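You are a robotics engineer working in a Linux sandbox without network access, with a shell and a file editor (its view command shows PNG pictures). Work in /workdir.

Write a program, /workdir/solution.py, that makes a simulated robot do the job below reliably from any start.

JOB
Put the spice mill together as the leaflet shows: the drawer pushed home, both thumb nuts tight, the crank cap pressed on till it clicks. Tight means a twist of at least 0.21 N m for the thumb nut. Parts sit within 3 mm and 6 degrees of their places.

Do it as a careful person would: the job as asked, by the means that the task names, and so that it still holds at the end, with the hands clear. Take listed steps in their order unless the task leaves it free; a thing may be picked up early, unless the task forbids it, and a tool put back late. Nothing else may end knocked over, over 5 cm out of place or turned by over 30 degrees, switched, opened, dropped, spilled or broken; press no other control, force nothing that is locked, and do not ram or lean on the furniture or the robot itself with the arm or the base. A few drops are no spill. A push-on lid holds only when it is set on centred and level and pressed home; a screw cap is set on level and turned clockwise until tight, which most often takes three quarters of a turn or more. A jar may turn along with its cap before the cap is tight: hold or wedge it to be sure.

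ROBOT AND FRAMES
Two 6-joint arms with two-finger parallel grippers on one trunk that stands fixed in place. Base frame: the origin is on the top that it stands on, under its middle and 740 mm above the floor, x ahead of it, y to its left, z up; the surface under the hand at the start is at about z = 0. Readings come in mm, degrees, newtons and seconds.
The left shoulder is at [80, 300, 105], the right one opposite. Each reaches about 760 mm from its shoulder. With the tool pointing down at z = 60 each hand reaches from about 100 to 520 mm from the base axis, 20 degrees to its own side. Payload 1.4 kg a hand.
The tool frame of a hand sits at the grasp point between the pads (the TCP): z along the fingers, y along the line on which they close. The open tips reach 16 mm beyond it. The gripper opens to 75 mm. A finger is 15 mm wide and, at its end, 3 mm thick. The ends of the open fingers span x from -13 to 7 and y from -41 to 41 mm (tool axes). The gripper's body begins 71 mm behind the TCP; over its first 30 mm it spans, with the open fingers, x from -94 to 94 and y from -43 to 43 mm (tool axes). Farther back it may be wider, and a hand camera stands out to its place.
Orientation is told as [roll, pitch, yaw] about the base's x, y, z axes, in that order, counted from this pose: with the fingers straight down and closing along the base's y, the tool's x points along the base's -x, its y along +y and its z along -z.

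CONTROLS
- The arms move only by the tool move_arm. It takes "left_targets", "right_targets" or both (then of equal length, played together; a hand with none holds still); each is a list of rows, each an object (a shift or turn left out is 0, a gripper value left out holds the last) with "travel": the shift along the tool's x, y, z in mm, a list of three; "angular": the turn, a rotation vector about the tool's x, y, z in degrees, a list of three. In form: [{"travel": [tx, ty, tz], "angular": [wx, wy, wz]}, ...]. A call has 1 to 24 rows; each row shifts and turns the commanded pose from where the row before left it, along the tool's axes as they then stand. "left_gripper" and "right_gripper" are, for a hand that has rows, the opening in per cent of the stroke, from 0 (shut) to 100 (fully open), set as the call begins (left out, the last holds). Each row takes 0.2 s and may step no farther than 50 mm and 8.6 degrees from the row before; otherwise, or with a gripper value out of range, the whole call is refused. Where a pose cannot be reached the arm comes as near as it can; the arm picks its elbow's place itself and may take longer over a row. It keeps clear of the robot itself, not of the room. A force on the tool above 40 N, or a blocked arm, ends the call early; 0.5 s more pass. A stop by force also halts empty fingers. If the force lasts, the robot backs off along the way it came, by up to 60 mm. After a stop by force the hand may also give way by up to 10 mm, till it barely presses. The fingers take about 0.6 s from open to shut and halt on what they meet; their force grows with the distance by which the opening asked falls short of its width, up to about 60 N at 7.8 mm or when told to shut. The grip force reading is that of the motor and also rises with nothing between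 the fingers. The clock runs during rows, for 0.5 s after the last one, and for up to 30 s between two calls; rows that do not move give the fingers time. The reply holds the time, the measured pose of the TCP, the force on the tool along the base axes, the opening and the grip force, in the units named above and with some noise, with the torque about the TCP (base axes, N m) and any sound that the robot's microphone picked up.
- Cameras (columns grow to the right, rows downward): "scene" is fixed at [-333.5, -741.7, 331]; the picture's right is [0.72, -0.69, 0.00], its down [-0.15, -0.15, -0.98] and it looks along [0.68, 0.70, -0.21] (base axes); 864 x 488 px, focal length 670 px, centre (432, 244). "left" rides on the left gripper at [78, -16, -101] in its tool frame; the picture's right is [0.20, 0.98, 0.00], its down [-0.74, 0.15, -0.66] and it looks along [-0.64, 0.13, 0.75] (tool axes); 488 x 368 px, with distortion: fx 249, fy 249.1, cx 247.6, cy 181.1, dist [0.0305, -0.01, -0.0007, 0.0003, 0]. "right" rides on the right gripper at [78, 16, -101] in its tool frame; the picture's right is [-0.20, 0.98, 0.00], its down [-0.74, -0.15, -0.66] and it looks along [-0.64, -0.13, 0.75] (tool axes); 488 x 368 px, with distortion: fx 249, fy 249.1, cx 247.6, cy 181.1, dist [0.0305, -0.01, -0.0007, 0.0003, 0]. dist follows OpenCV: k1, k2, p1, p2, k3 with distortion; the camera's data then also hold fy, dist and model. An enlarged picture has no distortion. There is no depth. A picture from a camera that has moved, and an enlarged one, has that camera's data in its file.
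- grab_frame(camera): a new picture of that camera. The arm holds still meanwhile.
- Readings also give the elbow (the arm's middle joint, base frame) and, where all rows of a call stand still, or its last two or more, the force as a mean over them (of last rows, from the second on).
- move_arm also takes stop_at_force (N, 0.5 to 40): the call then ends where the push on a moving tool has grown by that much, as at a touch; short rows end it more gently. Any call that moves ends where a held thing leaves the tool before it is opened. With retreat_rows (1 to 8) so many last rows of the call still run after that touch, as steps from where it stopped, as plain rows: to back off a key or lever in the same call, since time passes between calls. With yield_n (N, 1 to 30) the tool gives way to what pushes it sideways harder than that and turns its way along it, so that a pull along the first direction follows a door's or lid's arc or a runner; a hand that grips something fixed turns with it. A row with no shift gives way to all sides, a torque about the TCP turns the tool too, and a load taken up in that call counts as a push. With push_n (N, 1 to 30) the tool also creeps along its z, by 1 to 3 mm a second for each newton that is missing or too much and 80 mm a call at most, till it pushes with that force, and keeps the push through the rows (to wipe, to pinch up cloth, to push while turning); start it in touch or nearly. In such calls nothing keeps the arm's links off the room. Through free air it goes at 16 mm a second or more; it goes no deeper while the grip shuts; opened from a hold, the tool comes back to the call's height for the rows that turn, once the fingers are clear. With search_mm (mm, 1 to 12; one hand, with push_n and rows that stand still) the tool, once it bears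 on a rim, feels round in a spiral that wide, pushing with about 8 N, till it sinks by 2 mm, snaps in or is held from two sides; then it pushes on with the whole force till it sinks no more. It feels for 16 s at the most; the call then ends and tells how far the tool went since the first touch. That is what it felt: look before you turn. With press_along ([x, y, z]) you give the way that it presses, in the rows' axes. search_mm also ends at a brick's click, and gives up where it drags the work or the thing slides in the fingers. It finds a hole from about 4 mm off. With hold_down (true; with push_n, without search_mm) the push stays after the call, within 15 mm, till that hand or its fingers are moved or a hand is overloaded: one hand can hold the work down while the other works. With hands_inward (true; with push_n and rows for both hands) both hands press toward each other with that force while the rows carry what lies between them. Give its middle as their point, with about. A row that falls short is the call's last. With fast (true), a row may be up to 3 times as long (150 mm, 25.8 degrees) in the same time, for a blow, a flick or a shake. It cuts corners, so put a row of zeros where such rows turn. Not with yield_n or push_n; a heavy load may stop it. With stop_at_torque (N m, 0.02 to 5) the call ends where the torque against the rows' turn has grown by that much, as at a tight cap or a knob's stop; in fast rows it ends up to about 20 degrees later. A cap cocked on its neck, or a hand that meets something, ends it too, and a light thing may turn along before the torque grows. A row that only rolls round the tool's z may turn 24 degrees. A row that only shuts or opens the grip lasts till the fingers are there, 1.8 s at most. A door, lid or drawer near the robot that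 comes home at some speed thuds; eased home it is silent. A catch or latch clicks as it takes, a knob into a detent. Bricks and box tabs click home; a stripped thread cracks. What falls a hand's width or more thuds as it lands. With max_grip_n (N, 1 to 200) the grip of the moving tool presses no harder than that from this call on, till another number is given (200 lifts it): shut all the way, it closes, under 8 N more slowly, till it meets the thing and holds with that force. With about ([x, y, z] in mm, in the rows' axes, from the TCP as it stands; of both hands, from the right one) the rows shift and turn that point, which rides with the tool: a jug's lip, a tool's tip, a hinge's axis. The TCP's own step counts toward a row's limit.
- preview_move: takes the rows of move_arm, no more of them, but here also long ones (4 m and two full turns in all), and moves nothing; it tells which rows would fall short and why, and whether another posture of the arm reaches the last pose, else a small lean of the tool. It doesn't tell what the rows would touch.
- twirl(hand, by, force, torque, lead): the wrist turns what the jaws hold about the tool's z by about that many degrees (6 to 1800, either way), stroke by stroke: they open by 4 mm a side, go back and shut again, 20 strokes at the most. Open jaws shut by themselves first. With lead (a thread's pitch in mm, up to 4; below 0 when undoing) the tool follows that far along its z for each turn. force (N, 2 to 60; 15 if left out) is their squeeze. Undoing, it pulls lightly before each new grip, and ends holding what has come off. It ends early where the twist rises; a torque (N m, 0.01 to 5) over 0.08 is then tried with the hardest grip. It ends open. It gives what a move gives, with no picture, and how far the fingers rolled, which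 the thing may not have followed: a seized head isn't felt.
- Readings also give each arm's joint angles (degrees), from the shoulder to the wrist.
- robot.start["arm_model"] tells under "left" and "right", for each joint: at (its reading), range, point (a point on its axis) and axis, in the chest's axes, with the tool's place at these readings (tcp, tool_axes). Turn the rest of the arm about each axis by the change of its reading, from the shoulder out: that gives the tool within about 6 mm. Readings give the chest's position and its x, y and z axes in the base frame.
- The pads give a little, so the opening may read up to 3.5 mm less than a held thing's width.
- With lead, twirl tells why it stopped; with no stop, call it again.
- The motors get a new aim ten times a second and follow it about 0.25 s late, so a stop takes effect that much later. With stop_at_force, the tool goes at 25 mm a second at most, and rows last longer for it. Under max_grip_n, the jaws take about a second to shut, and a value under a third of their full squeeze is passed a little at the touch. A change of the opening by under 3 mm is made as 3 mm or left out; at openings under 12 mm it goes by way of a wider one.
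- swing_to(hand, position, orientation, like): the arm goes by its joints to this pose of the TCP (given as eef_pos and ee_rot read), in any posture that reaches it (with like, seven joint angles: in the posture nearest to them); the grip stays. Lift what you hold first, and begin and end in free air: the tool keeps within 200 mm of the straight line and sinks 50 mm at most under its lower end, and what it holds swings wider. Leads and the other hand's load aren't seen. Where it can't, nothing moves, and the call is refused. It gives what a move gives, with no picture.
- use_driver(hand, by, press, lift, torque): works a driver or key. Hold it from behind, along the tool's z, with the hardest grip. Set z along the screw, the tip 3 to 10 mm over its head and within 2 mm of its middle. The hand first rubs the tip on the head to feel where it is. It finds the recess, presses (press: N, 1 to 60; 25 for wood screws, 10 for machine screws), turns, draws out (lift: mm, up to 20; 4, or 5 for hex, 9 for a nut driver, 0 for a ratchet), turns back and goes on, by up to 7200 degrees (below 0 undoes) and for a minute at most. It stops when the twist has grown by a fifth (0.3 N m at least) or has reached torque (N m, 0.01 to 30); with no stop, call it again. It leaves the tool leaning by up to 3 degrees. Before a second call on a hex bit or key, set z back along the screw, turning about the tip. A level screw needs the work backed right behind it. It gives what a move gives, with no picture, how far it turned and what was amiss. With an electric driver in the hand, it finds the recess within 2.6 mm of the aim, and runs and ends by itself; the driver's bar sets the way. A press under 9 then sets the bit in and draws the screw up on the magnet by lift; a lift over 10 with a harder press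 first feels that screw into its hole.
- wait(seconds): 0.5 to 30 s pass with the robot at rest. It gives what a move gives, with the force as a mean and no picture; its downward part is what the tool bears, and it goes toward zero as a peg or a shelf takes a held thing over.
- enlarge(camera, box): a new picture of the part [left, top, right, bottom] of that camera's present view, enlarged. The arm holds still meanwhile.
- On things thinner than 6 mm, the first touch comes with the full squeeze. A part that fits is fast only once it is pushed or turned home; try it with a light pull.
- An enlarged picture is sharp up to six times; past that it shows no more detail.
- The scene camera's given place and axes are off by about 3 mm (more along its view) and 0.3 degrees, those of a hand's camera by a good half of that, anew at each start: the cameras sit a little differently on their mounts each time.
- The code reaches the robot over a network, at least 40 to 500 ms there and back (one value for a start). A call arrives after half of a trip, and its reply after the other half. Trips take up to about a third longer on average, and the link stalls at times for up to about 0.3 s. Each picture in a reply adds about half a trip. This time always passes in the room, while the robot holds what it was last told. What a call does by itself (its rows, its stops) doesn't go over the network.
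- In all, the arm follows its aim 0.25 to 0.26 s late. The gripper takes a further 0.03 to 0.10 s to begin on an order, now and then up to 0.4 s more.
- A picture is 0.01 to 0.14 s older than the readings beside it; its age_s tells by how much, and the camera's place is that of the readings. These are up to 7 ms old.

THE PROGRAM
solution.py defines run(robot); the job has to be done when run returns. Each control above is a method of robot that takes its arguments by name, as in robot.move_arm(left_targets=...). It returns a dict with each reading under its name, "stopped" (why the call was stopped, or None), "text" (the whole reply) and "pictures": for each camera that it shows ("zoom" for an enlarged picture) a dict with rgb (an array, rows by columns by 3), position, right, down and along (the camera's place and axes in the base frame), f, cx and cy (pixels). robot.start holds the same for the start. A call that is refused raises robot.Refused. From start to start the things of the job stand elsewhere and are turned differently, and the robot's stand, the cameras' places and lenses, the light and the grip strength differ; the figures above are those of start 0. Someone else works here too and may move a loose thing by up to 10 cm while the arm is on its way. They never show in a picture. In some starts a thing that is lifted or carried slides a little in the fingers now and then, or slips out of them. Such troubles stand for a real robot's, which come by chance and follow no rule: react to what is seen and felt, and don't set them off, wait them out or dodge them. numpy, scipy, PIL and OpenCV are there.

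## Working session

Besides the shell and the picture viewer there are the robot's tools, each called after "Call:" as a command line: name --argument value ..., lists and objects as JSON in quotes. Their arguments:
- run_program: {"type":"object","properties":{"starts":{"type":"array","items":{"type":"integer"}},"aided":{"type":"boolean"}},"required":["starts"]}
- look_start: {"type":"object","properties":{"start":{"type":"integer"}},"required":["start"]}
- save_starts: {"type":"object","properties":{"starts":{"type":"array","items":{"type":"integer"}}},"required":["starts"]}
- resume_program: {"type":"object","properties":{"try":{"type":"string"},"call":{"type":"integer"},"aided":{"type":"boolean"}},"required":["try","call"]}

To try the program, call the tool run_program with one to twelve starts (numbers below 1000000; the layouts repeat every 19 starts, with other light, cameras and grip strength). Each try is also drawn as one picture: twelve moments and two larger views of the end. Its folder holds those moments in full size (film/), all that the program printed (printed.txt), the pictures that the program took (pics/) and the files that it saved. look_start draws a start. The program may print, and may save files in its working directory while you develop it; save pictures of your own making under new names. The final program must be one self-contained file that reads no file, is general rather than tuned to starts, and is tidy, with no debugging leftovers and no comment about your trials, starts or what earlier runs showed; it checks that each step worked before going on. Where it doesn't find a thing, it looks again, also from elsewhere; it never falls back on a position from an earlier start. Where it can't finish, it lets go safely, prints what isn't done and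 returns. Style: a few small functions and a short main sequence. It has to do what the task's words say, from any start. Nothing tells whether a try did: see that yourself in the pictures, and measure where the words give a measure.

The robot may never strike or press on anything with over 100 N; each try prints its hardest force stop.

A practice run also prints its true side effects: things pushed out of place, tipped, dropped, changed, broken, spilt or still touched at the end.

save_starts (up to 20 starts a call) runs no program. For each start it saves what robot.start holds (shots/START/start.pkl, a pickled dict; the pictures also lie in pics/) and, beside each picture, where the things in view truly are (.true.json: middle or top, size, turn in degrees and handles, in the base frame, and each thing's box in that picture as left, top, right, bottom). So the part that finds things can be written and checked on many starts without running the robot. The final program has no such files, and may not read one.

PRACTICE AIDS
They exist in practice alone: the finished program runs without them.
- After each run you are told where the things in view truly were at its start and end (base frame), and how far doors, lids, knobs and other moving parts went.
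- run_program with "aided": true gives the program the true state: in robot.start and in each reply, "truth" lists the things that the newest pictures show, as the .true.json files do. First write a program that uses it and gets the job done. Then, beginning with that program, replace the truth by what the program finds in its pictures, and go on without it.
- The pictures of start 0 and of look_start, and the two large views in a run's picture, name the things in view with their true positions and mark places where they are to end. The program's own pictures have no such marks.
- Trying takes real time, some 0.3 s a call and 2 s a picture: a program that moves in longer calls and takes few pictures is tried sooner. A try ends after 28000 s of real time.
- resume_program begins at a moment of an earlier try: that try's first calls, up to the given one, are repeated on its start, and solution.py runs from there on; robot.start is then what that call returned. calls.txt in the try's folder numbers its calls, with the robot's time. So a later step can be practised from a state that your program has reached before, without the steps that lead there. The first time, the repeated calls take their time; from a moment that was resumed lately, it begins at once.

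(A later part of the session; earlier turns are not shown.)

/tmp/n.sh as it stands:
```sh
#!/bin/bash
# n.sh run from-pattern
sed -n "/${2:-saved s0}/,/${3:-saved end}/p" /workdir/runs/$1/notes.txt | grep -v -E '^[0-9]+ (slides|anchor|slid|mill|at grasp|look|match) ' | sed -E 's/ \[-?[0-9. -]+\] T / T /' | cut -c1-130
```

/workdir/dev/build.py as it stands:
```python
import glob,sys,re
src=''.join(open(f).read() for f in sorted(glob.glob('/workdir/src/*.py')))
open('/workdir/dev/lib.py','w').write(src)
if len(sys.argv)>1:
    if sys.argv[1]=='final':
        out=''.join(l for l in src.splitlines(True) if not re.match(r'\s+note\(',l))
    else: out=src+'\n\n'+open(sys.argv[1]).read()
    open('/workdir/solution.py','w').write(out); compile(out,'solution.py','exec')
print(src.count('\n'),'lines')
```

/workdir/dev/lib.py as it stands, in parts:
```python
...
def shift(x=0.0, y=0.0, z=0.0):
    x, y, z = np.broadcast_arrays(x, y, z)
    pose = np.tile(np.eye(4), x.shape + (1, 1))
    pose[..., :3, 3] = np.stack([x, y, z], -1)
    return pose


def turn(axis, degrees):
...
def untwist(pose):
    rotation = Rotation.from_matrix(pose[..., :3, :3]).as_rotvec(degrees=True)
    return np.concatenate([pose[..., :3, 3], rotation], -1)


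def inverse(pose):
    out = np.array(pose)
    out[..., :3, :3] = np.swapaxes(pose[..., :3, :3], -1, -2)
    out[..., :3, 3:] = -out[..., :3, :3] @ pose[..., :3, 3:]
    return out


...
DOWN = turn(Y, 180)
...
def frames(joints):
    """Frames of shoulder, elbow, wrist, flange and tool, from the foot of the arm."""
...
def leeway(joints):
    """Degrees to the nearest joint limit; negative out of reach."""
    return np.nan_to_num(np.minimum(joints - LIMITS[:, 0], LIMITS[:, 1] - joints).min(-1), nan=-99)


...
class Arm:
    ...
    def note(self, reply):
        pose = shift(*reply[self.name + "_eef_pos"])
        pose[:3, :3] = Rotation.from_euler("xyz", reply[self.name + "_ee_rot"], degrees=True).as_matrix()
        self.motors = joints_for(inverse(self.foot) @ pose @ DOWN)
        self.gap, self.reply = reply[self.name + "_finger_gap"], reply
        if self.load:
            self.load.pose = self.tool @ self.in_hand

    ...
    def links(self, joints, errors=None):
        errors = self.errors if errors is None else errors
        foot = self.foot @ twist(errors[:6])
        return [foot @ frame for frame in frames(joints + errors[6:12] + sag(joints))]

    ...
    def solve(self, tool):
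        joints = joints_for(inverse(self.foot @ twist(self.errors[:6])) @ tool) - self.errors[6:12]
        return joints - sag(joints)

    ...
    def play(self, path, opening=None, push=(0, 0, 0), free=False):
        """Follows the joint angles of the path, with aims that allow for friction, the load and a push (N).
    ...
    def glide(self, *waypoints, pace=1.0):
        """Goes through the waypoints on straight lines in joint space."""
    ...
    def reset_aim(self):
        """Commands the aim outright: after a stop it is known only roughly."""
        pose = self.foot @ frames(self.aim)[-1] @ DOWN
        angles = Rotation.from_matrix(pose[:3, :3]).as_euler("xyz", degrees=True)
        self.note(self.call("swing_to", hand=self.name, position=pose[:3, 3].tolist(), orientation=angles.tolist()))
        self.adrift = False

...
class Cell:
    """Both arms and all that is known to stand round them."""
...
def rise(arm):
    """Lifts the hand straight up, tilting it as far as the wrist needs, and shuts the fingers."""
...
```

```bash
cd /workdir; python3 dev/build.py final; cp solution.py dev/safe1.py; /tmp/n.sh 049_start22 "saved s0" "saved s1" | head -70; grep -n "saved\|TROUBLE" runs/049_start22/notes.txt | cut -c1-120;  grep -n "saved\|TROUBLE" runs/049_start29/notes.txt | cut -c1-120
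```

```text
1970 lines
105 == saved s0 cpu 99 real 325 clock 177.30
105 pick drawer left 23.94 [ 0. -0.5 -0.9] -0.50
110 fit drawer 1 [70.3] T [-1 -1  1] 0/0
112 fit drawer 1 [62.4] T [-1 -1  1] 1/0
116 gripped 16.60 17.40 47.20 [ 0.1 -0.  0.4 0.1 -0. -0.1]
118 fit drawer 1 [67.7] T [-1  0  1] 1/0
118 place 7.04 0
118 TROUBLE drawer the left arm finds no clear way 
121 fit drawer 1 [73.2] T [1 2 1] 31/31
121 place 7.19 0
121 TROUBLE drawer the left arm finds no clear way 
122 fit drawer 1 [73.3] T [1 2 0] 31/32
122 place 7.19 0
122 TROUBLE drawer the left arm finds no clear way 
123 fit drawer 1 [71.4] T [1 1 0] 31/32
123 place 7.19 0
126 fit drawer 1 [65.] T [ 2 -2  2] 1/0
126 place 7.08 0
132 fit drawer 1 [55.4 51.4 54.1] T [ 2 -1  1] 1/0
132 miss [-6.1 -2.6 1. ] [0. 0.] [-0.8 -0.1 -0.1]
133 lined [-2.1 0.7 0.3]
134 hop 0 87 [ 5.4 -0.5 -0.1] [-1.1 2. -0.2]
135 seated [ 1.2 -0.4 0.5] [-2.  3. -1.8]
139 result drawer [52.9 69.1] T [0 0 0] 0/0
139 TRUE drawer [-1  0 -1] t0 y0 mill [371.0, -40.0] -90.0
139 == saved s1 cpu 124 real 448 clock 365.70
1:43 == saved prep cpu 8 real 90 clock 58.10
43:105 == saved s0 cpu 99 real 325 clock 177.30
51:118 TROUBLE drawer the left arm finds no clear way 
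54:121 TROUBLE drawer the left arm finds no clear way 
57:122 TROUBLE drawer the left arm finds no clear way 
78:139 == saved s1 cpu 124 real 448 clock 365.70
103:164 == saved s2 cpu 134 real 510 clock 415.90
129:195 == saved s3 cpu 146 real 586 clock 479.50
156:224 == saved s4 cpu 152 real 654 clock 539.30
186:252 == saved s5 cpu 161 real 733 clock 597.90
211:279 == saved s6 cpu 167 real 810 clock 638.40
236:308 == saved s7 cpu 176 real 893 clock 697.70
274:349 == saved s8 cpu 190 real 997 clock 793.80
299:373 == saved s9 cpu 200 real 1059 clock 832.70
324:400 == saved s10 cpu 211 real 1123 clock 884.90
361:464 == saved s11 cpu 214 real 1474 clock 1114.90
383:507 TROUBLE nut the right arm stopped: stopped in row 7 (right hand): the held thing left the tool; the commanded po
384:528 TROUBLE nut the left arm finds no place to look from 
385:540 TROUBLE nut the left arm finds no place to look from 
386:543 TROUBLE nut the left arm finds no place to look from 
387:546 TROUBLE nut the left arm finds no place to look from 
388:565 TROUBLE nut the left arm finds no place to look from 
389:569 TROUBLE nut the left arm finds no place to look from 
390:570 == saved end cpu 391 real 2171 clock 1644.20
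1:47 == saved prep cpu 9 real 97 clock 68.00
44:108 == saved s0 cpu 89 real 312 clock 179.10
70:139 == saved s1 cpu 97 real 390 clock 310.60
80:155 TROUBLE bush the right arm stopped: stopped in row 3 (right hand): the held thing left the tool; the commanded po
87:165 == saved s2 cpu 107 real 461 clock 388.50
113:195 == saved s3 cpu 121 real 534 clock 442.80
152:252 == saved s4 cpu 133 real 673 clock 553.40
184:288 == saved s5 cpu 141 real 779 clock 632.40
209:317 == saved s6 cpu 150 real 855 clock 700.50
234:346 == saved s7 cpu 157 real 929 clock 761.80
289:425 == saved s8 cpu 180 real 1128 clock 939.10
315:456 == saved s9 cpu 190 real 1203 clock 988.20
341:485 == saved s10 cpu 202 real 1276 clock 1046.30
378:548 TROUBLE nut the left arm stopped: stopped in row 5 (left hand): the held thing left the tool; the commanded pose
391:571 == saved s11 cpu 211 real 1681 clock 1323.00
427:633 == saved s12 cpu 214 real 2056 clock 1331.20
438:651 == saved s13 cpu 216 real 2099 clock 1561.80
467:684 == saved s14 cpu 227 real 2176 clock 1599.20
473:696 TROUBLE ring the ring is not between the fingers 
506:737 == saved s15 cpu 243 real 2321 clock 1701.60
517:758 == saved s16 cpu 250 real 2380 clock 1772.40
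547:790 == saved s17 cpu 263 real 2462 clock 1815.80
575:822 == saved s18 cpu 273 real 2544 clock 1882.10
590:839 == saved s19 cpu 279 real 2582 clock 1917.40
607:860 == saved s20 cpu 293 real 2630 clock 1986.20
608:863 == saved end cpu 293 real 2637 clock 2002.30
```

View /workdir/runs/049_start29/film.png

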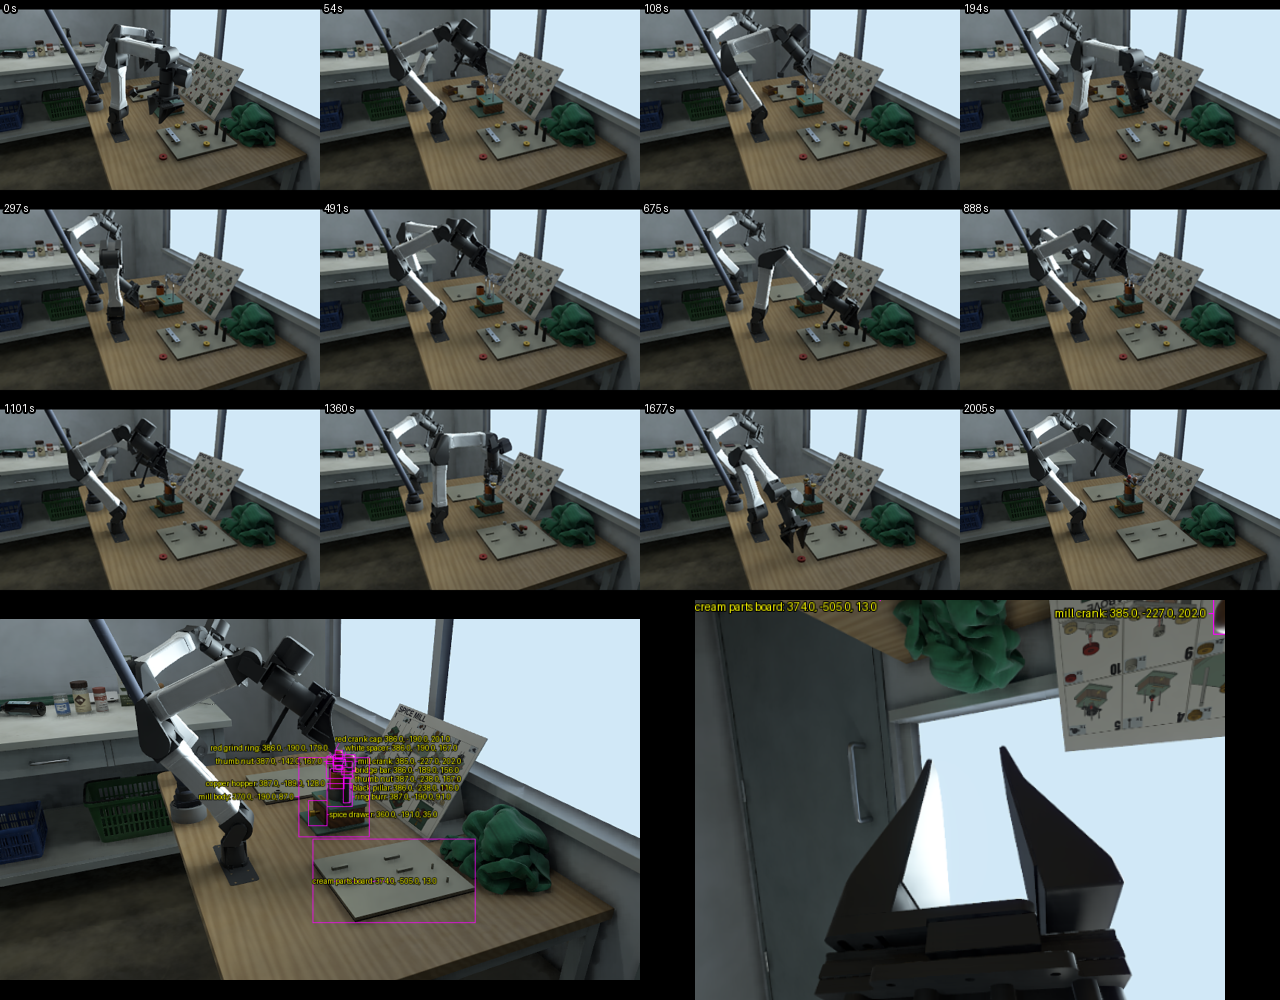

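```bash
cd /workdir; sed -n '324,383p' runs/049_start22/notes.txt | cut -c1-140; echo; sed -n '341,438p' runs/049_start29/notes.txt | grep -v "slides\|anchor\| mill " | cut -c1-140
```

```text
400 == saved s10 cpu 211 real 1123 clock 884.90
400 stroke left 15.44 105 [ 0.7 0.2 -0.7]
405 fit nut 1 [64.6] [ 0.7 0.5 -0.4 0.1 -0.2 0. ] T [1 1 0] 0/0
407 fit nut 1 [57.5] [ 1.4 0.7 -0.2 -1.3 2.  0. ] T [3 1 0] 2/0
411 at grasp [-0.9 0.9 0.2 -0.2 -0.1 -0. ] [ 8.2 -0. 17.5]
412 twist 5.98 0 5.00 26.70 [-1.8 0.  0.3] [-1.4 -1.4 1.9 0.2 -0.3 -0.4]
414 twist 5.68 0 6.00 26.60 [-4.7 1.9 0.3] [-2.9 -1.6 0.5 0.1 -0.4 -0.4]
416 twist 5.39 0 0.00 25.90 [-2. -0.8 0.8] [-2.6 -1.5 1.  0.1 -0.3 -0.3]
418 twist 5.10 0 5.00 25.80 [-3.6 1.8 0.1] [-2.8 -1.4 0.4 0.2 -0.3 -0.2]
420 twist 4.81 0 6.00 25.80 [-2.8 0.3 -0.7] [-2.3 -1.3 1.1 0.2 -0.1 0. ]
422 twist 4.52 0 6.00 25.90 [-3.8 0.7 0. ] [-2.5 -1.4 1.1 0.3 -0.  0.1]
424 twist 4.23 0 4.00 26.10 [-3.4 -0.3 -0.4] [-3.1 -1.2 1.1 0.2 0.1 0.1]
426 twist 3.93 0 4.00 26.20 [-3.3 -1.1 -1.1] [-3.5 -1.5 1.1 0.2 -0.2 0.4]
428 twist 3.64 0 5.00 26.60 [-2.3 -1.  0. ] [-2.9 -1.4 0.6 0. -0.1 -0. ]
430 twist 3.35 0 7.00 26.70 [-3. -0.7 0.3] [-3.5 -1.2 0.7 0.1 -0.  0.3]
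432 twist 3.06 0 6.00 26.90 [-2.9 -1.2 -0.5] [-3.1 -1.2 1.4 0.1 0.2 0.1]
434 twist 2.77 0 4.00 26.90 [-5.  1. -0.7] [-3.3 -1.2 0.8 0.1 0.1 -0.2]
436 twist 2.48 0 0.00 26.90 [-2.7 -1.3 0.5] [-3.7 -1.4 1.3 0.5 0.1 0.3]
438 twist 2.18 0 5.00 26.90 [-5.1 0.1 0.2] [-4. -1.3 1.3 0.4 0.1 0.2]
440 twist 1.89 0 4.00 26.60 [-4.3 -1.2 0.6] [-3.1 -1.4 0.7 0.3 0. -0.2]
442 twist 1.60 0 7.00 25.90 [-2.8 0.1 -0.5] [-3.1 -1.2 1.  0.4 0.1 -0.4]
444 twist 1.31 0 7.00 25.60 [-4.5 0.6 -0.8] [-3.6 -1.5 1.4 0.6 0.3 0.4]
446 twist 1.02 0 3.00 25.80 [-3.8 0.3 0.4] [-3.1 -1.3 1.4 0.6 0.3 0.3]
448 twist 0.73 0 0.00 25.80 [-2.1 -0.3 0.1] [-3.4 -1.5 0.9 0.4 0.3 0.1]
450 twist 0.43 0 4.00 25.90 [-0.1 -2.5 1.6] [-2. -0.8 -0.5 -0.5 0.2 0.3]
451 twist 0.43 1 6.00 25.90 [ 1.6 -3.  1.9] [-2.1 -1.2 -0.7 -0.5 0.5 0.3]
452 twist 0.43 2 5.00 25.90 [ 2.2 -2.1 1.5] [-2.3 -1.7 -0.2 -0.2 0.4 0.2]
453 twist 0.43 3 2.00 25.90 [-1.2 1.1 -0.3] [-2.5 -1.8 0.3 0.1 0.5 0.3]
454 twist 0.43 4 9.00 25.80 [-2.7 0.6 0.3] [-2.7 -1.7 0.6 0.4 0.5 0.2]
455 twist 0.43 5 4.00 25.80 [-2.9 -1.2 -0.2] [-3. -1.6 0.8 0.4 0.4 0.2]
456 twist 0.43 6 3.00 25.80 [-4.3 -0.4 -0.5] [-3.2 -1.3 1.3 0.3 0.3 -0.2]
458 twist 0.14 0 9.00 25.90 [ 0.3 -1.7 1.2] [-2.4 -1.2 -0.9 -0.6 0.2 0.1]
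459 twist 0.14 1 7.00 25.90 [-0.8 -0.6 1.5] [-2.4 -1.4 -0.8 -0.8 0.4 0. ]
460 twist 0.14 2 19.00 25.90 [ 1.9 -3.  2.9] [-2.9 -2. -0.4 -0.4 0.2 -0.1]
461 twist 0.14 3 32.00 25.90 [-2.4 -1.3 0.2] [-3.3 -1.9 0.4 -0.6 0.9 -0.6]
462 twist 0.14 4 66.00 26.10 [-3.7 -1.6 -0.4] [-3.2 -1.9 0.2 -0.9 0.2 -1.8]
464 TRUE nut [0 0 0] t0 mill [370.0, -40.0] -90.0
464 == saved s11 cpu 214 real 1474 clock 1114.90
464 stroke right 15.44 105 [ 0.  0.7 -0.7]
468 fit nut 1 [63.4] [ 0.4 -0. -0.3 0.1 -0.2 0. ] T [  1 -96   7] 0/0
470 fit nut 1 [59.8] [-0.  0.2 -0.1 0.1 0.1 0. ] T [  1 -96   6] 0/0
472 at grasp [ 0.4 0.5 -0.6 -0.1 -0. -0.1] [ 8.2 0. 17.5]
473 twist 6.40 0 10.00 26.90 [ 1.9 -0.5 0.3] [-0.1 -0.1 -0.6 -0.5 -0.2 -0.7]
475 twist 6.11 0 8.00 26.70 [-0.8 -1.4 -0.3] [-1.3 -0.3 -2.2 -0.7 -0.2 -0.4]
477 twist 5.81 0 6.00 25.60 [-1.5 -1.1 -0.5] [-0.7 -0.7 -3.5 -0.5 0. -0.5]
479 twist 5.52 0 4.00 25.80 [ 0.4 -1.4 0.9] [-1.2 -0.6 -3. -0.6 -0.1 -0.5]
481 twist 5.23 0 7.00 25.90 [ 0.3 -1.3 -0.6] [-0.8 -0.4 -3.1 -0.6 -0.2 -0.7]
483 twist 4.94 0 8.00 25.60 [ 0.4 -0.3 -1.3] [-0.8 -0.4 -4.4 -0.8 -0.1 -0.8]
485 twist 4.65 0 7.00 25.80 [ 1. -1.2 -0.5] [-0.5 0.1 -4.8 -0.7 -0.4 -0.9]
487 twist 4.36 0 9.00 25.80 [ 1.5 0.2 -0.2] [-0.8 0.1 -4.2 -0.7 -0.1 -0.8]
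489 twist 4.06 0 8.00 25.80 [-0.3 -0.3 0.1] [-1.7 -1. -4.5 -0.8 -0.3 -0.8]
491 twist 3.77 0 6.00 25.60 [-2.5 -2.  0.2] [-2.5 -0.9 -5.7 -0.6 -0.3 -0.8]
493 twist 3.48 0 12.00 25.80 [1.3 0.6 0. ] [-0.9 -0.4 -6.1 -1.  0. -0.8]
495 twist 3.19 0 8.00 25.40 [-0.4 -1.5 -1.3] [-2.2 -0.6 -6.3 -0.6 -0.3 -1. ]
497 twist 2.90 0 8.00 25.80 [ 0.1 0.3 -1.3] [-2.5 -0.8 -6.4 -0.9 -0.4 -0.7]
499 twist 2.61 0 7.00 25.40 [-2.  1.3 -0.5] [-1.5 -1.1 -6. -0.8 0. -1. ]
501 twist 2.31 0 7.00 25.60 [-0.5 -0.2 0.2] [-2.8 -1.2 -6.6 -1. -0.2 -0.7]
503 twist 2.02 0 4.00 25.60 [-0.1 -0.7 -0.5] [-2.7 -1.3 -5.9 -1. -0.1 -0.9]
505 twist 1.73 0 9.00 25.40 [-1.2 -2.6 0.4] [-3.1 -1.8 -5.6 -0.7 -0.3 -0.5]
507 TROUBLE nut the right arm stopped: stopped in row 7 (right hand): the held thing left the tool; the commanded pose is now the measured o

485 == saved s10 cpu 202 real 1276 clock 1046.30
485 stroke left 14.97 105 [ 0.9 0. -0.5]
489 fit nut 1 [70.] [-2.1 -1.3 1.  0.3 0.1 -0. ] T [-2 -1  1] 0/0
491 fit nut 1 [68.5] [ 0.1 -0.6 -0.7 0.2 0.5 0. ] T [-1 -2  1] 1/0
495 at grasp [ 1.3 2. -0.3 -0.4 0.3 0.4] [ 9.3 0. 16. ]
496 twist 5.98 0 3.00 25.80 [-3.3 2.1 0.8] [ 4.2 2.4 -1.2 -0.6 -0.1 0.7]
498 twist 5.69 0 7.00 25.80 [-2.  0.1 0.9] [ 3.8 2.3 -0.6 -0.7 -0.3 0.2]
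500 twist 5.40 0 9.00 26.30 [-1.3 -0.3 0. ] [ 3.  1.9 0.4 -0.5 -0.4 0.5]
502 twist 5.10 0 5.00 26.30 [-1.8 -0.8 -0.4] [ 4.3 1.7 0. -0.9 -0.1 0.2]
504 twist 4.81 0 9.00 26.60 [-2.5 0.3 0.4] [ 4.3 2.2 -0.2 -0.8 -0.3 0.1]
506 twist 4.52 0 11.00 26.90 [-2.9 -0.5 0.2] [ 3.  2.4 -0.2 -0.6 -0.7 0.1]
508 twist 4.23 0 7.00 26.90 [-4.4 1.2 0.3] [ 4.4 2.7 -1.3 -0.8 -0.4 0.2]
510 twist 3.94 0 10.00 26.90 [-2.7 -0.1 -0.1] [ 4.2 2.3 -0.6 -1. -0.3 -0. ]
512 twist 3.65 0 11.00 26.60 [-2.1 -1.1 -0.1] [ 5.4 2.4 -0.4 -1. -0.4 0.1]
514 twist 3.35 0 7.00 26.60 [-2.4 0.3 -0.2] [ 5.6 2.5 -0.6 -1. -0.4 -0. ]
516 twist 3.06 0 8.00 25.80 [-1.2 -0.3 -0.4] [ 6.  3. -2. -0.7 -0.4 0.7]
518 twist 2.77 0 9.00 25.80 [-2.7 -0.7 0. ] [ 6.4 2.8 -1.1 -0.8 -0.4 0.1]
520 twist 2.48 0 9.00 25.80 [-2.  0.7 -2. ] [ 5.3 2.9 -1.1 -0.8 -0.5 -0.3]
522 twist 2.19 0 9.00 25.50 [-2.7 1.3 0. ] [ 5.7 3.1 -2.5 -1. -0.5 -0.2]
524 twist 1.90 0 11.00 26.00 [-1.3 -0.1 -1.3] [ 6.  2.2 0.2 -0.9 -0.5 0.1]
526 twist 1.60 0 5.00 26.00 [ 0.5 -1.  0.4] [ 6.3 2.8 -1.4 -1.1 -0.7 -0.3]
528 twist 1.31 0 10.00 26.30 [-0.4 -2.8 -0.6] [ 5.9 2.6 -1. -1.1 -0.4 0.1]
530 twist 1.02 0 12.00 26.30 [-1.8 -1.8 -0.6] [ 5.3 3.1 -0.3 -0.8 -1.  0.4]
532 twist 0.73 0 8.00 26.30 [-2. -1.4 0.5] [ 7.6 2.8 -1.4 -0.9 -0.6 0.3]
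534 twist 0.44 0 6.00 26.60 [ 1.6 -4.6 1.1] [ 3.4 2.3 0.9 0.3 0. -0.7]
535 twist 0.44 1 7.00 26.60 [ 3. -5.2 -0.6] [ 3.5 4.  0.9 0.5 -0.5 -0.6]
536 twist 0.44 2 3.00 26.30 [ 3.4 -3.9 0.9] [ 3.8 3.8 0.1 0.2 -0.7 -0.4]
537 twist 0.44 3 10.00 26.30 [ 2.5 -7. -2.4] [ 4.9 2.7 0.2 -0.2 -0.6 -0.1]
538 twist 0.44 4 10.00 26.30 [-1.4 1.2 0.2] [ 5.8 3.2 -0.2 -0.6 -0.9 0.1]
539 twist 0.44 5 9.00 26.30 [-0.1 -0.4 -0.3] [ 6.2 2.6 -0.2 -0.9 -0.7 0.1]
540 twist 0.44 6 8.00 26.30 [-3.5 -0.5 0.2] [ 6.6 3.1 -1.1 -0.9 -0.5 0.2]
542 twist 0.15 0 7.00 26.60 [ 4.3 -6.9 1.2] [ 2.5 3.4 2.4 0.6 -0.3 -0.6]
543 twist 0.15 1 12.00 26.60 [ 3.5 -5.8 0.3] [ 2.6 4.2 2.3 0.2 -0.4 -0.7]
544 twist 0.15 2 20.00 26.60 [ 1.5 -3.1 -0.1] [ 3.5 3.2 1.3 -0.1 -0.7 -0.8]
545 twist 0.15 3 41.00 26.60 [ 1.4 -5. -0.7] [ 4.2 1.1 1.1 -1. -0.6 -0.9]
546 twist 0.15 4 13.00 26.60 [ 0.1 -1.7 -0.7] [ 6.6 2.1 -1.8 -1. -0.4 -0.2]
547 twist 0.15 5 40.00 25.80 [-2.4 0.6 0. ] [ 8.4 3. -3.8 -1.4 0.1 -1.1]
548 TROUBLE nut the left arm stopped: stopped in row 5 (left hand): the held thing left the tool; the commanded pose is now the measured one
557 result nut [66. 64.6] [ 0.3 -0.2 -5.7 -0. -0.3 -0. ] T [1 0 1] 0/0
557 stroke left 14.97 105 [ 0.9 0. -0.5]
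561 fit nut 1 [68.8] [-1.4 -1.3 -0.2 0.4 0.2 -0. ] T [-1 -2  1] 0/0
563 fit nut 1 [66.] [ 0.6 -0.1 -0.6 0.1 0.7 0. ] T [ 0 -2  0] 1/0
567 at grasp [-1.3 -2.8 -0.7 0.4 -0.3 -0.6] [10.7 0. 16.8]
568 twist 0.35 0 12.00 25.80 [ 0.1 -2.4 0.5] [ 0.1 1.7 0.4 -0.4 -0.4 -0.1]
569 twist 0.35 1 51.00 25.80 [ 0. -2.2 1.1] [ 0.6 0.9 -0.9 -1.8 -0.1 -1.9]
571 == saved s11 cpu 211 real 1681 clock 1323.00
571 stroke right 14.48 105 [ 0.3 0.4 -0.9]
576 fit nut 1 [64.2] [ 0.3 -0.1 -0.7 0.4 -0.8 0. ] T [  1 -96   6] 1/0
578 fit nut 1 [65.] [0.1 0.1 0.4 0.1 0.2 0. ] T [  1 -96   6] 1/0
581 at grasp [-0.9 -0.  0.1 0.  0.1 -0.3] [ 6.  0. 19.3]
582 twist 6.04 0 3.00 26.30 [-1.2 -2.9 0.1] [-2.2 -1.2 1.6 0.1 -0.4 0.3]
584 twist 5.75 0 6.00 25.80 [-1.5 -1.8 -3.5] [-3.1 -1.  1.1 0.5 -0.6 0.4]
586 twist 5.46 0 6.00 25.80 [-1.2 -1.1 -3.1] [-2.9 -1.  1.4 0.2 -0.5 -0.1]
588 twist 5.16 0 6.00 25.80 [-1.9 -3.1 -2.6] [-3.3 -1.1 0.5 0.4 -0.1 0.2]
590 twist 4.87 0 7.00 25.80 [-1.5 -1.8 0. ] [-3.8 -1.  0.8 0.2 -0.5 0.2]
592 twist 4.58 0 4.00 26.00 [-3.4 -3. -0.3] [-3.7 -0.9 1.8 0.7 -0.5 0.6]
594 twist 4.29 0 8.00 26.00 [-3.1 -2.8 -3.9] [-2.7 -1.2 1.4 0.5 -0.1 0.4]
596 twist 4.00 0 8.00 26.00 [-0.2 -2.8 -0.7] [-3.8 -1.  0.4 0.4 -0.9 0.4]
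598 twist 3.71 0 5.00 26.30 [-2.7 -3. -0.1] [-4. -0.9 1.1 0.9 -0.9 0.6]
600 twist 3.41 0 6.00 26.00 [-2.6 -3.1 0.1] [-3.5 -1.2 1.3 0.8 -0.7 0.6]
602 twist 3.12 0 4.00 26.30 [-2.1 -4.4 0.4] [-3.8 -0.8 1.8 0.9 -0.8 0.8]
604 twist 2.83 0 1.00 26.30 [-1.7 -1.4 -0.3] [-2.5 -1.1 2.1 0.5 -0.5 0.5]
606 twist 2.54 0 6.00 26.60 [-3.3 -3.2 -0.1] [-3. -0.9 2.9 1.1 -0.6 0.9]
608 twist 2.25 0 6.00 26.60 [-2.5 -3.6 -2.9] [-2.9 -0.7 1.7 1.1 -0.4 0.9]
610 twist 1.96 0 5.00 26.60 [-0.1 -2. -2.5] [-2.9 -1.2 2.3 0.9 -0.5 0.5]
612 twist 1.66 0 5.00 26.60 [-0.8 -2.6 -0.2] [-4.6 -1.1 2.1 1.1 -0.8 1. ]
614 twist 1.37 0 4.00 26.60 [-1.7 -2.9 0.5] [-2.8 -0.9 1.6 0.7 -0.2 0.8]
616 twist 1.08 0 2.00 26.60 [ 0. -3.3 -0.5] [-4.2 -1.  1.7 0.9 -0.6 0.9]
618 twist 0.79 0 2.00 26.60 [-0.5 -2. -0.4] [-3.7 -1.  2.  0.8 -0.6 0.9]
620 twist 0.50 0 6.00 26.60 [ 1.4 -0.4 2.1] [-3.2 -0.8 0. -0.1 -0.2 0.2]
621 twist 0.50 1 8.00 26.60 [ 1.3 -1.  2.2] [-3.3 -1.3 0.4 0.1 -0.1 0.5]
622 twist 0.50 2 4.00 26.60 [ 1.5 -1.6 3. ] [-3.4 -1.3 0.2 0.5 -0.5 0.8]
623 twist 0.50 3 9.00 26.90 [-1.7 -2.2 -0.1] [-3.7 -0.8 1.1 0.7 -0.4 1.1]
624 twist 0.50 4 6.00 26.90 [ 0.9 -2.2 -0.9] [-4. -1.2 1.  0.6 -0.4 0.8]
625 twist 0.50 5 5.00 26.90 [-2.1 -2.4 -1.2] [-4.4 -1.2 1.7 0.8 -0.1 0.9]
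626 twist 0.50 6 13.00 26.90 [-1.1 -3.2 -0.6] [-4.4 -1.2 1.9 0.7 -0.2 0.7]
628 twist 0.21 0 23.00 26.90 [ 3.8 -1.3 1.8] [-1.5 -0.8 0.6 -0.2 0.2 0. ]
629 twist 0.21 1 37.00 26.90 [ 1.5 -1.7 1.6] [-1.8 -1.3 0.8 -0.5 0.2 -1.3]
630 twist 0.21 2 9.00 26.00 [ 2.2 -0.7 -3.8] [-4. -1.4 1.6 0.4 0.1 -0.1]
631 twist 0.21 3 41.00 25.80 [ 0.3 -1.9 -3.2] [-4.1 -1.  2.5 0.  0.1 -1.6]
633 == saved s12 cpu 214 real 2056 clock 1331.20
633 stroke left 14.97 105 [ 0.9 0. -0.5]
638 fit nut 1 [65.9] [-1. -1.5 0.1 0.2 0.7 -0. ] T [ 0 -2  0] 1/0
640 fit nut 1 [60.6] [ 0.6 -0. -0.5 -0.3 -0.2 -0. ] T [ 0 -2  0] 0/0
644 at grasp [ 2.  0.3 0.4 -0.1 0.2 -0. ] [11. -0. 17.]
645 twist 0.00 0 17.00 26.60 [ 1.3 -3. -0.8] [ 1.2 1.2 2.5 -0.8 -0.5 -0.6]
646 twist 0.00 1 42.00 26.00 [ 0.8 -3.1 1.3] [ 2.  1.2 1.7 -1.4 -0.5 -1.9]
647 twist 0.00 2 37.00 26.90 [ 0.1 -1.2 0.9] [ 2.3 1.1 0.4 -1.2 -0.2 -1.2]
648 twist 0.00 3 18.00 25.80 [-2.6 2.9 0.1] [ 3.1 1.1 1.5 -0.9 0.3 -0.5]
649 twist 0.00 4 59.00 26.60 [-4.4 2.2 -0.6] [ 3.8 1.9 0.4 -1.5 0.7 -1.9]
651 == saved s13 cpu 216 real 2099 clock 1561.80
```

```bash
cd /workdir; awk '$1>=470 && $1<=512' runs/049_start22/joints.txt | cut -c1-120; grep -E "^(473|474|505|506|507|508|509) " runs/049_start22/texts.txt | sed -E 's/\| chest.*axes: \[\[[^|]*\]\]//; s/\| left_[^|]*//g;s/\| (left|right)_(elbow|ft_torque): [^|]*//g' | cut -c1-520
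```

```text
471 r None --++++ [ 0.13  0.17 -0.61  0.12 -0.11  0.1 ] [2.0, 0.1, 0.3] [-0.05, 0.03, -0.01]
472 r None ++-+-+ [ 0.1   0.08 -0.04 -0.21 -0.07 -0.28] [-2.0, 0.1, -1.4] [0.03, 0.02, 0.04]
473 r None ++-+-- [-0.03  0.46 -0.54  0.72 -0.21 -1.14] [1.9, -0.5, 0.3] [-0.21, 0.15, 0.1]
474 r None -+-+++ [ 0.3   0.44 -0.07  0.   -0.1   0.33] [-3.6, 0.1, -1.1] [-0.01, -0.03, -0.01]
475 r None ++-+-- [-0.02  0.66 -0.33  0.47 -0.28 -0.91] [-0.8, -1.4, -0.3] [-0.12, 0.17, 0.08]
476 r None -+-+++ [ 0.37  0.2   0.38 -0.55 -0.   -0.15] [-0.2, 0.6, -0.5] [-0.01, 0.01, -0.02]
477 r None ++-+-- [-0.16  0.62 -0.06 -0.14 -0.29 -0.63] [-1.5, -1.1, -0.5] [-0.14, -0.03, 0.06]
478 r None -+-+++ [ 0.35  0.55 -0.2  -0.05 -0.12  0.32] [-1.9, 0.0, -1.4] [-0.03, 0.0, -0.03]
479 r None ++-+-- [-0.08  0.64 -0.13  0.11 -0.3  -0.89] [0.4, -1.4, 0.9] [-0.22, 0.1, 0.04]
480 r None -+-+++ [ 0.29  0.58 -0.11 -0.26 -0.16  0.03] [-3.0, -1.0, -1.4] [-0.03, -0.04, -0.03]
481 r None ++-+-- [-0.21  0.62 -0.21  0.14 -0.14 -0.91] [0.3, -1.3, -0.6] [-0.13, 0.22, 0.07]
482 r None -+-+++ [ 0.51  0.16  0.54 -0.77 -0.26 -0.2 ] [-3.2, 0.4, -1.5] [-0.03, -0.02, -0.04]
483 r None ++-+-- [-0.26  0.76 -0.12 -0.02 -0.31 -0.97] [0.4, -0.3, -1.3] [-0.27, 0.11, 0.08]
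484 r None -+-+++ [ 0.59  0.71 -0.11 -0.28 -0.12  0.26] [-2.0, 0.7, -1.1] [-0.01, -0.01, -0.03]
485 r None ++-+-- [-0.53  0.78 -0.25  0.12  0.07 -0.99] [1.0, -1.2, -0.5] [-0.29, 0.15, 0.07]
486 r None -+-+++ [ 0.42  0.8  -0.36 -0.05 -0.21  0.23] [-1.9, -0.2, -1.5] [-0.01, -0.06, -0.03]
487 r None ++-+-- [-0.32  0.57  0.08 -0.15 -0.22 -0.87] [1.5, 0.2, -0.2] [-0.26, 0.07, 0.09]
488 r None -+-+++ [ 0.61  0.64  0.09 -0.62 -0.08  0.1 ] [-2.9, 1.0, -2.4] [-0.01, -0.05, -0.02]
489 r None ++-+-- [-0.2   0.95 -0.26  0.19 -0.23 -1.25] [-0.3, -0.3, 0.1] [-0.22, 0.12, 0.08]
490 r None -+-+++ [ 0.45  0.76  0.29 -0.89 -0.3  -0.01] [-2.4, -0.3, -1.7] [-0.02, -0.03, 0.0]
491 r None ++-+-- [-0.31  0.77  0.29 -0.43 -0.06 -1.05] [-2.5, -2.0, 0.2] [-0.13, -0.11, 0.06]
492 r None -+-+++ [ 0.88  0.78 -0.15 -0.5  -0.42 -0.16] [-2.7, 0.1, -1.8] [-0.03, -0.02, -0.06]
493 r None ++-+-- [-0.36  0.93  0.01 -0.28 -0.47 -1.03] [1.3, 0.6, 0.0] [-0.29, 0.18, 0.12]
494 r None -+-+++ [ 0.36  0.83  0.15 -0.8  -0.06  0.35] [-2.9, 0.5, -2.4] [-0.02, 0.0, -0.03]
495 r None ++-+-- [-0.45  0.72  0.41 -0.6   0.   -1.07] [-0.4, -1.5, -1.3] [-0.32, 0.15, 0.08]
496 r None -+-+++ [ 0.62  0.61  0.43 -1.13 -0.38 -0.17] [-2.4, -0.1, -0.9] [-0.02, -0.02, -0.03]
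497 r None ++-+-- [-0.36  1.08 -0.02 -0.11 -0.13 -1.09] [0.1, 0.3, -1.3] [-0.33, 0.1, 0.08]
498 r None -+-+++ [ 0.83  0.81  0.12 -0.79 -0.19 -0.07] [-2.5, -0.1, -1.8] [-0.03, -0.01, -0.06]
499 r None ++-+-- [-0.26  0.92  0.13 -0.43 -0.45 -1.24] [-2.0, 1.3, -0.5] [-0.35, 0.09, 0.07]
500 r None -+-+++ [ 0.81  0.94  0.14 -1.   -0.32 -0.1 ] [-2.2, 0.8, -1.6] [-0.02, 0.0, -0.02]
501 r None ++-+-- [-0.22  1.11  0.1  -0.26 -0.39 -1.14] [-0.5, -0.2, 0.2] [-0.26, 0.03, 0.07]
502 r None -+-+++ [ 0.57  1.11 -0.13 -0.48 -0.05  0.59] [-2.7, 0.3, -1.0] [-0.01, -0.05, -0.04]
503 r None ++-+-- [-0.15  1.11 -0.01 -0.1  -0.44 -1.42] [-0.1, -0.7, -0.5] [-0.26, 0.08, 0.04]
504 r None -+-+++ [ 1.03  0.92  0.11 -1.18 -0.62 -0.01] [-1.8, -0.5, -1.2] [-0.04, -0.02, -0.03]
505 r None ++-+-- [-0.11  1.08  0.   -0.18 -0.21 -0.98] [-1.2, -2.6, 0.4] [-0.1, -0.14, 0.09]
506 r None -+-+++ [ 0.79  1.22 -0.09 -0.65 -0.4   0.51] [-3.4, 0.4, -2.1] [0.01, -0.03, 0.02]
508 r None 000000 [ 0.05  0.04 -0.01 -0.01  0.02  0.11] [1.1, -0.8, 0.6] [-0.01, -0.02, -0.03]
509 r None ---+++ [ 0.05  0.55 -0.38  0.23  0.16  0.39] [1.6, 0.6, -0.1] [-0.03, -0.05, -0.01]
510 r None --++-- [ 0.44  0.74 -0.49  0.05 -0.02 -0.02] [-0.3, -1.3, 1.7] [0.0, 0.06, 0.01]
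512 l None -+-+-+ [ 0.1  -0.34  1.48 -1.06 -0.95 -0.15] [-1.5, -0.4, -1.3] [0.02, -0.01, 0.01]
473 move_arm {'right_gripper': 24.0} clock: 1138.1 | right_eef_pos: [377.4, -82.1, 187.6] | right_ee_rot: [3.1, -47.3, -16.1] | right_force: [1.9, -0.5, 0.3] | right_finger_gap: 26.9 | right_finger_force: 46.4 | right_joint angles: [46.0, 4.0, 0.0, 93.2, 52.7, 128.6, 50.1] | right joints allow a turn about the tool's z of: [60.0, -180.0] 
474 move_arm {'right_gripper': 58.666666666666664} clock: 1142.3 | right_eef_pos: [386.7, -96.4, 193.3] | right_ee_rot: [-1.2, -50.5, 90.4] | right_force: [-3.6, 0.1, -1.1] | right_finger_gap: 43.8 | right_finger_force: 0.0 | right_joint angles: [17.7, 9.4, 0.0, 86.0, 63.1, 43.1, -62.8] | right joints allow a turn about the tool's z of: [190.0, -50.0] 
505 move_arm {'right_gripper': 24.0} clock: 1272.7 | right_eef_pos: [375.4, -83.3, 188.8] | right_ee_rot: [3.6, -47.4, -16.5] | right_force: [-1.2, -2.6, 0.4] | right_finger_gap: 25.4 | right_finger_force: 54.1 | right_joint angles: [46.2, 3.3, 0.0, 93.9, 52.6, 128.6, 50.2] | right joints allow a turn about the tool's z of: [60.0, -180.0] 
506 move_arm {'right_gripper': 58.666666666666664} clock: 1276.8 | right_eef_pos: [383.6, -98.2, 193.3] | right_ee_rot: [-1.0, -50.8, 90.0] | right_force: [-3.4, 0.4, -2.1] | right_finger_gap: 44.5 | right_finger_force: 0.0 | right_joint angles: [17.4, 8.6, 0.0, 87.1, 62.8, 42.8, -62.6] | right joints allow a turn about the tool's z of: [190.0, -50.0] 
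507 move_arm {'right_gripper': 24.0} clock: 1278.9 | right_eef_pos: [381.8, -91.8, 196.7] | right_ee_rot: [-0.1, -51.7, 68.6] | right_force: [1.9, 0.0, 1.8] | right_finger_gap: 18.7 | right_finger_force: 0.1 | right_joint angles: [21.6, -3.2, 0.0, 102.0, 40.3, 55.1, -33.6] | right joints allow a turn about the tool's z of: [160.0, -80.0]  | stopped in row 7 (right hand): the held thing left the tool; the commanded pose is now the measured one
508 move_arm {'right_gripper': 43.60000000000001} clock: 1280.3 | right_eef_pos: [381.8, -92.1, 196.8] | right_ee_rot: [0.0, -51.7, 68.4] | right_force: [1.1, -0.8, 0.6] | right_finger_gap: 32.6 | right_finger_force: 0.1 | right_joint angles: [21.5, -3.2, 0.0, 102.0, 40.3, 55.0, -33.5] | right joints allow a turn about the tool's z of: [160.0, -80.0] 
509 move_arm {} clock: 1282.1 | right_eef_pos: [368.5, -125.6, 226.8] | right_ee_rot: [-0.4, -51.8, 68.1] | right_force: [1.6, 0.6, -0.1] | right_finger_gap: 32.6 | right_finger_force: 0.1 | right_joint angles: [16.4, -6.9, 0.0, 98.1, 50.4, 52.2, -38.0] | right joints allow a turn about the tool's z of: [160.0, -80.0] 
```

```bash
cd /workdir; cat > dev/t17.py <<'EOF'
def run(robot):
    import time
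    np.set_printoptions(precision=2,suppress=True,linewidth=170)
    cell=Cell(robot); a=cell.arms[1]; rise(a); print(list(a.reply))
    def rows(t,w,n=24,calls=3):
        for k in range(2):
            p=frames(a.motors)[-1]
            for _ in range(calls): a.note(robot.move_arm(right_targets=[{"travel":t,"angular":w}]*n))
        print(t,w,'want',np.r_[t,w]*n*calls,'got',untwist(inverse(p)@frames(a.motors)[-1]))
    rows([.04,0,0],[0,0,0]); rows([.14,0,0],[0,0,0]); rows([0,0,0],[0,0,.04]); rows([0,0,0],[0,0,.14])
    a.reset_aim()
    tool=shift(330,-200,230)@turn(Z,90)@turn(Y,-45)@DOWN
    arc=a.solve(shift(330,-200,230)@turn(Z,90-np.arange(0,106,7.5))@turn(Y,-45)@DOWN); print(leeway(arc).min())
    a.glide(arc[0])
    for grip in (None,1):
        a.reset_aim()
        for k in range(8):
            t=time.time()
            a.play([arc[0],*arc],grip and 18); a.play([arc[-1],*arc[::-1]],grip and 44)
            print(grip,k,untwist(inverse(a.links(a.goal)[-1])@a.tool),round(time.time()-t,1))
    t=time.time(); c=a.reply['clock']; a.reset_aim(); print(time.time()-t,a.reply['clock']-c,untwist(inverse(a.links(a.goal)[-1])@a.tool),a.reply['text'])
EOF
python3 dev/build.py dev/t17.py
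```

```text
1970 lines
```

Call:
run_program --starts '[22]' --aided true

```text
start 22: the program crashed; ended at 145 s after 29 calls; force stops 0; side effects: none; picture: runs/050_start22/film.png
truly, at the start (base frame, mm): spice drawer middle [311.0, 249.0, 35.0], turned -173.0 degrees; brass bush middle [244.0, 164.0, 21.0], turned 32.0 degrees; burr shaft middle [504.0, 207.0, 78.0], turned 145.0 degrees; ring burr middle [454.0, 339.0, 31.0], turned 116.0 degrees; copper hopper middle [358.0, 142.0, 36.0], turned 109.0 degrees; black pillar middle [465.0, -374.0, 48.0], turned -90.0 degrees; black pillar middle [465.0, -434.0, 48.0], turned -90.0 degrees; bridge bar middle [265.0, -325.0, 24.0], turned -90.0 degrees; white spacer middle [365.0, -446.0, 19.0], turned 159.0 degrees; red grind ring middle [216.0, -303.0, 15.0], turned -52.0 degrees; mill crank middle [400.0, -314.0, 41.0], turned -90.0 degrees; thumb nut middle [479.0, -247.0, 19.0], turned 161.0 degrees; thumb nut middle [447.0, -298.0, 19.0], turned -18.0 degrees; red crank cap middle [308.0, -456.0, 21.0], turned 112.0 degrees; cream burr board middle [368.0, 251.0, 14.0], turned -87.0 degrees; cream parts board middle [365.0, -355.0, 13.0], turned -90.0 degrees
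truly, at the end (base frame, mm): spice drawer middle [311.0, 249.0, 35.0], turned -173.0 degrees; brass bush middle [244.0, 164.0, 21.0], turned 32.0 degrees; burr shaft middle [504.0, 207.0, 78.0], turned 145.0 degrees; ring burr middle [454.0, 339.0, 31.0], turned 116.0 degrees; copper hopper middle [358.0, 142.0, 36.0], turned 109.0 degrees; black pillar middle [465.0, -374.0, 48.0], turned -90.0 degrees; black pillar middle [465.0, -434.0, 48.0], turned -90.0 degrees; bridge bar middle [265.0, -325.0, 24.0], turned -90.0 degrees; white spacer middle [365.0, -446.0, 19.0], turned 159.0 degrees; red grind ring middle [216.0, -303.0, 15.0], turned -52.0 degrees; mill crank middle [400.0, -314.0, 41.0], turned -90.0 degrees; thumb nut middle [479.0, -247.0, 19.0], turned 161.0 degrees; thumb nut middle [447.0, -298.0, 19.0], turned -18.0 degrees; red crank cap middle [308.0, -456.0, 21.0], turned 112.0 degrees; cream burr board middle [368.0, 251.0, 14.0], turned -87.0 degrees; cream parts board middle [365.0, -355.0, 13.0], turned -90.0 degrees
['stopped', 'text', 'clock', 'left_eef_pos', 'left_ee_rot', 'left_force', 'left_mean force', 'left_ft_torque', 'left_finger_gap', 'left_finger_force', 'left_joint angles', 'left_elbow', 'right_eef_pos', 'right_ee_rot', 'right_force', 'right_mean force', 'right_ft_torque', 'right_finger_gap', 'right_finger_force', 'right_joint angles', 'right_elbow', "right joints allow a turn about the tool's z of", 'chest position', 'chest axes', 'truth', 'pictures']
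[0.04, 0, 0] [0, 0, 0] want [2.88 0.   0.   0.   0.   0.  ] got [0. 0. 0. 0. 0. 0.]
[0.14, 0, 0] [0, 0, 0] want [10.08  0.    0.    0.    0.    0.  ] got [ 7.29 -0.17 -0.14  0.07 -0.31 -0.14]
[0, 0, 0] [0, 0, 0.04] want [0.   0.   0.   0.   0.   2.88] got [ 0.69  0.63  1.18 -0.    0.16  2.91]
[0, 0, 0] [0, 0, 0.14] want [ 0.    0.    0.    0.    0.   10.08] got [-0.87 -0.25  0.82  0.11  0.03 10.09]
-5.690416835478231
Traceback (most recent call last):
  File "solution.py", line 1986, in run
    a.glide(arc[0])
    ~~~~~~~^^^^^^^^
  File "solution.py", line 639, in glide
    self.play(path[1:], free=not self.adrift)
    ~~~~~~~~~^^^^^^^^^^^^^^^^^^^^^^^^^^^^^^^^
  File "solution.py", line 629, in play
    self.send([*np.linspace(self.aim, aims[0], int(abs(aims[0] - self.aim).max() / 3) + 3)[1:-1], *aims], opening)
    ~~~~~~~~~^^^^^^^^^^^^^^^^^^^^^^^^^^^^^^^^^^^^^^^^^^^^^^^^^^^^^^^^^^^^^^^^^^^^^^^^^^^^^^^^^^^^^^^^^^^^^^^^^^^^^
  File "solution.py", line 613, in send
    raise Trouble(f"the {self.name} arm stopped: {reply['stopped'] or 'out of reach'}")
<run_path>.Trouble: the right arm stopped: out of reach
```

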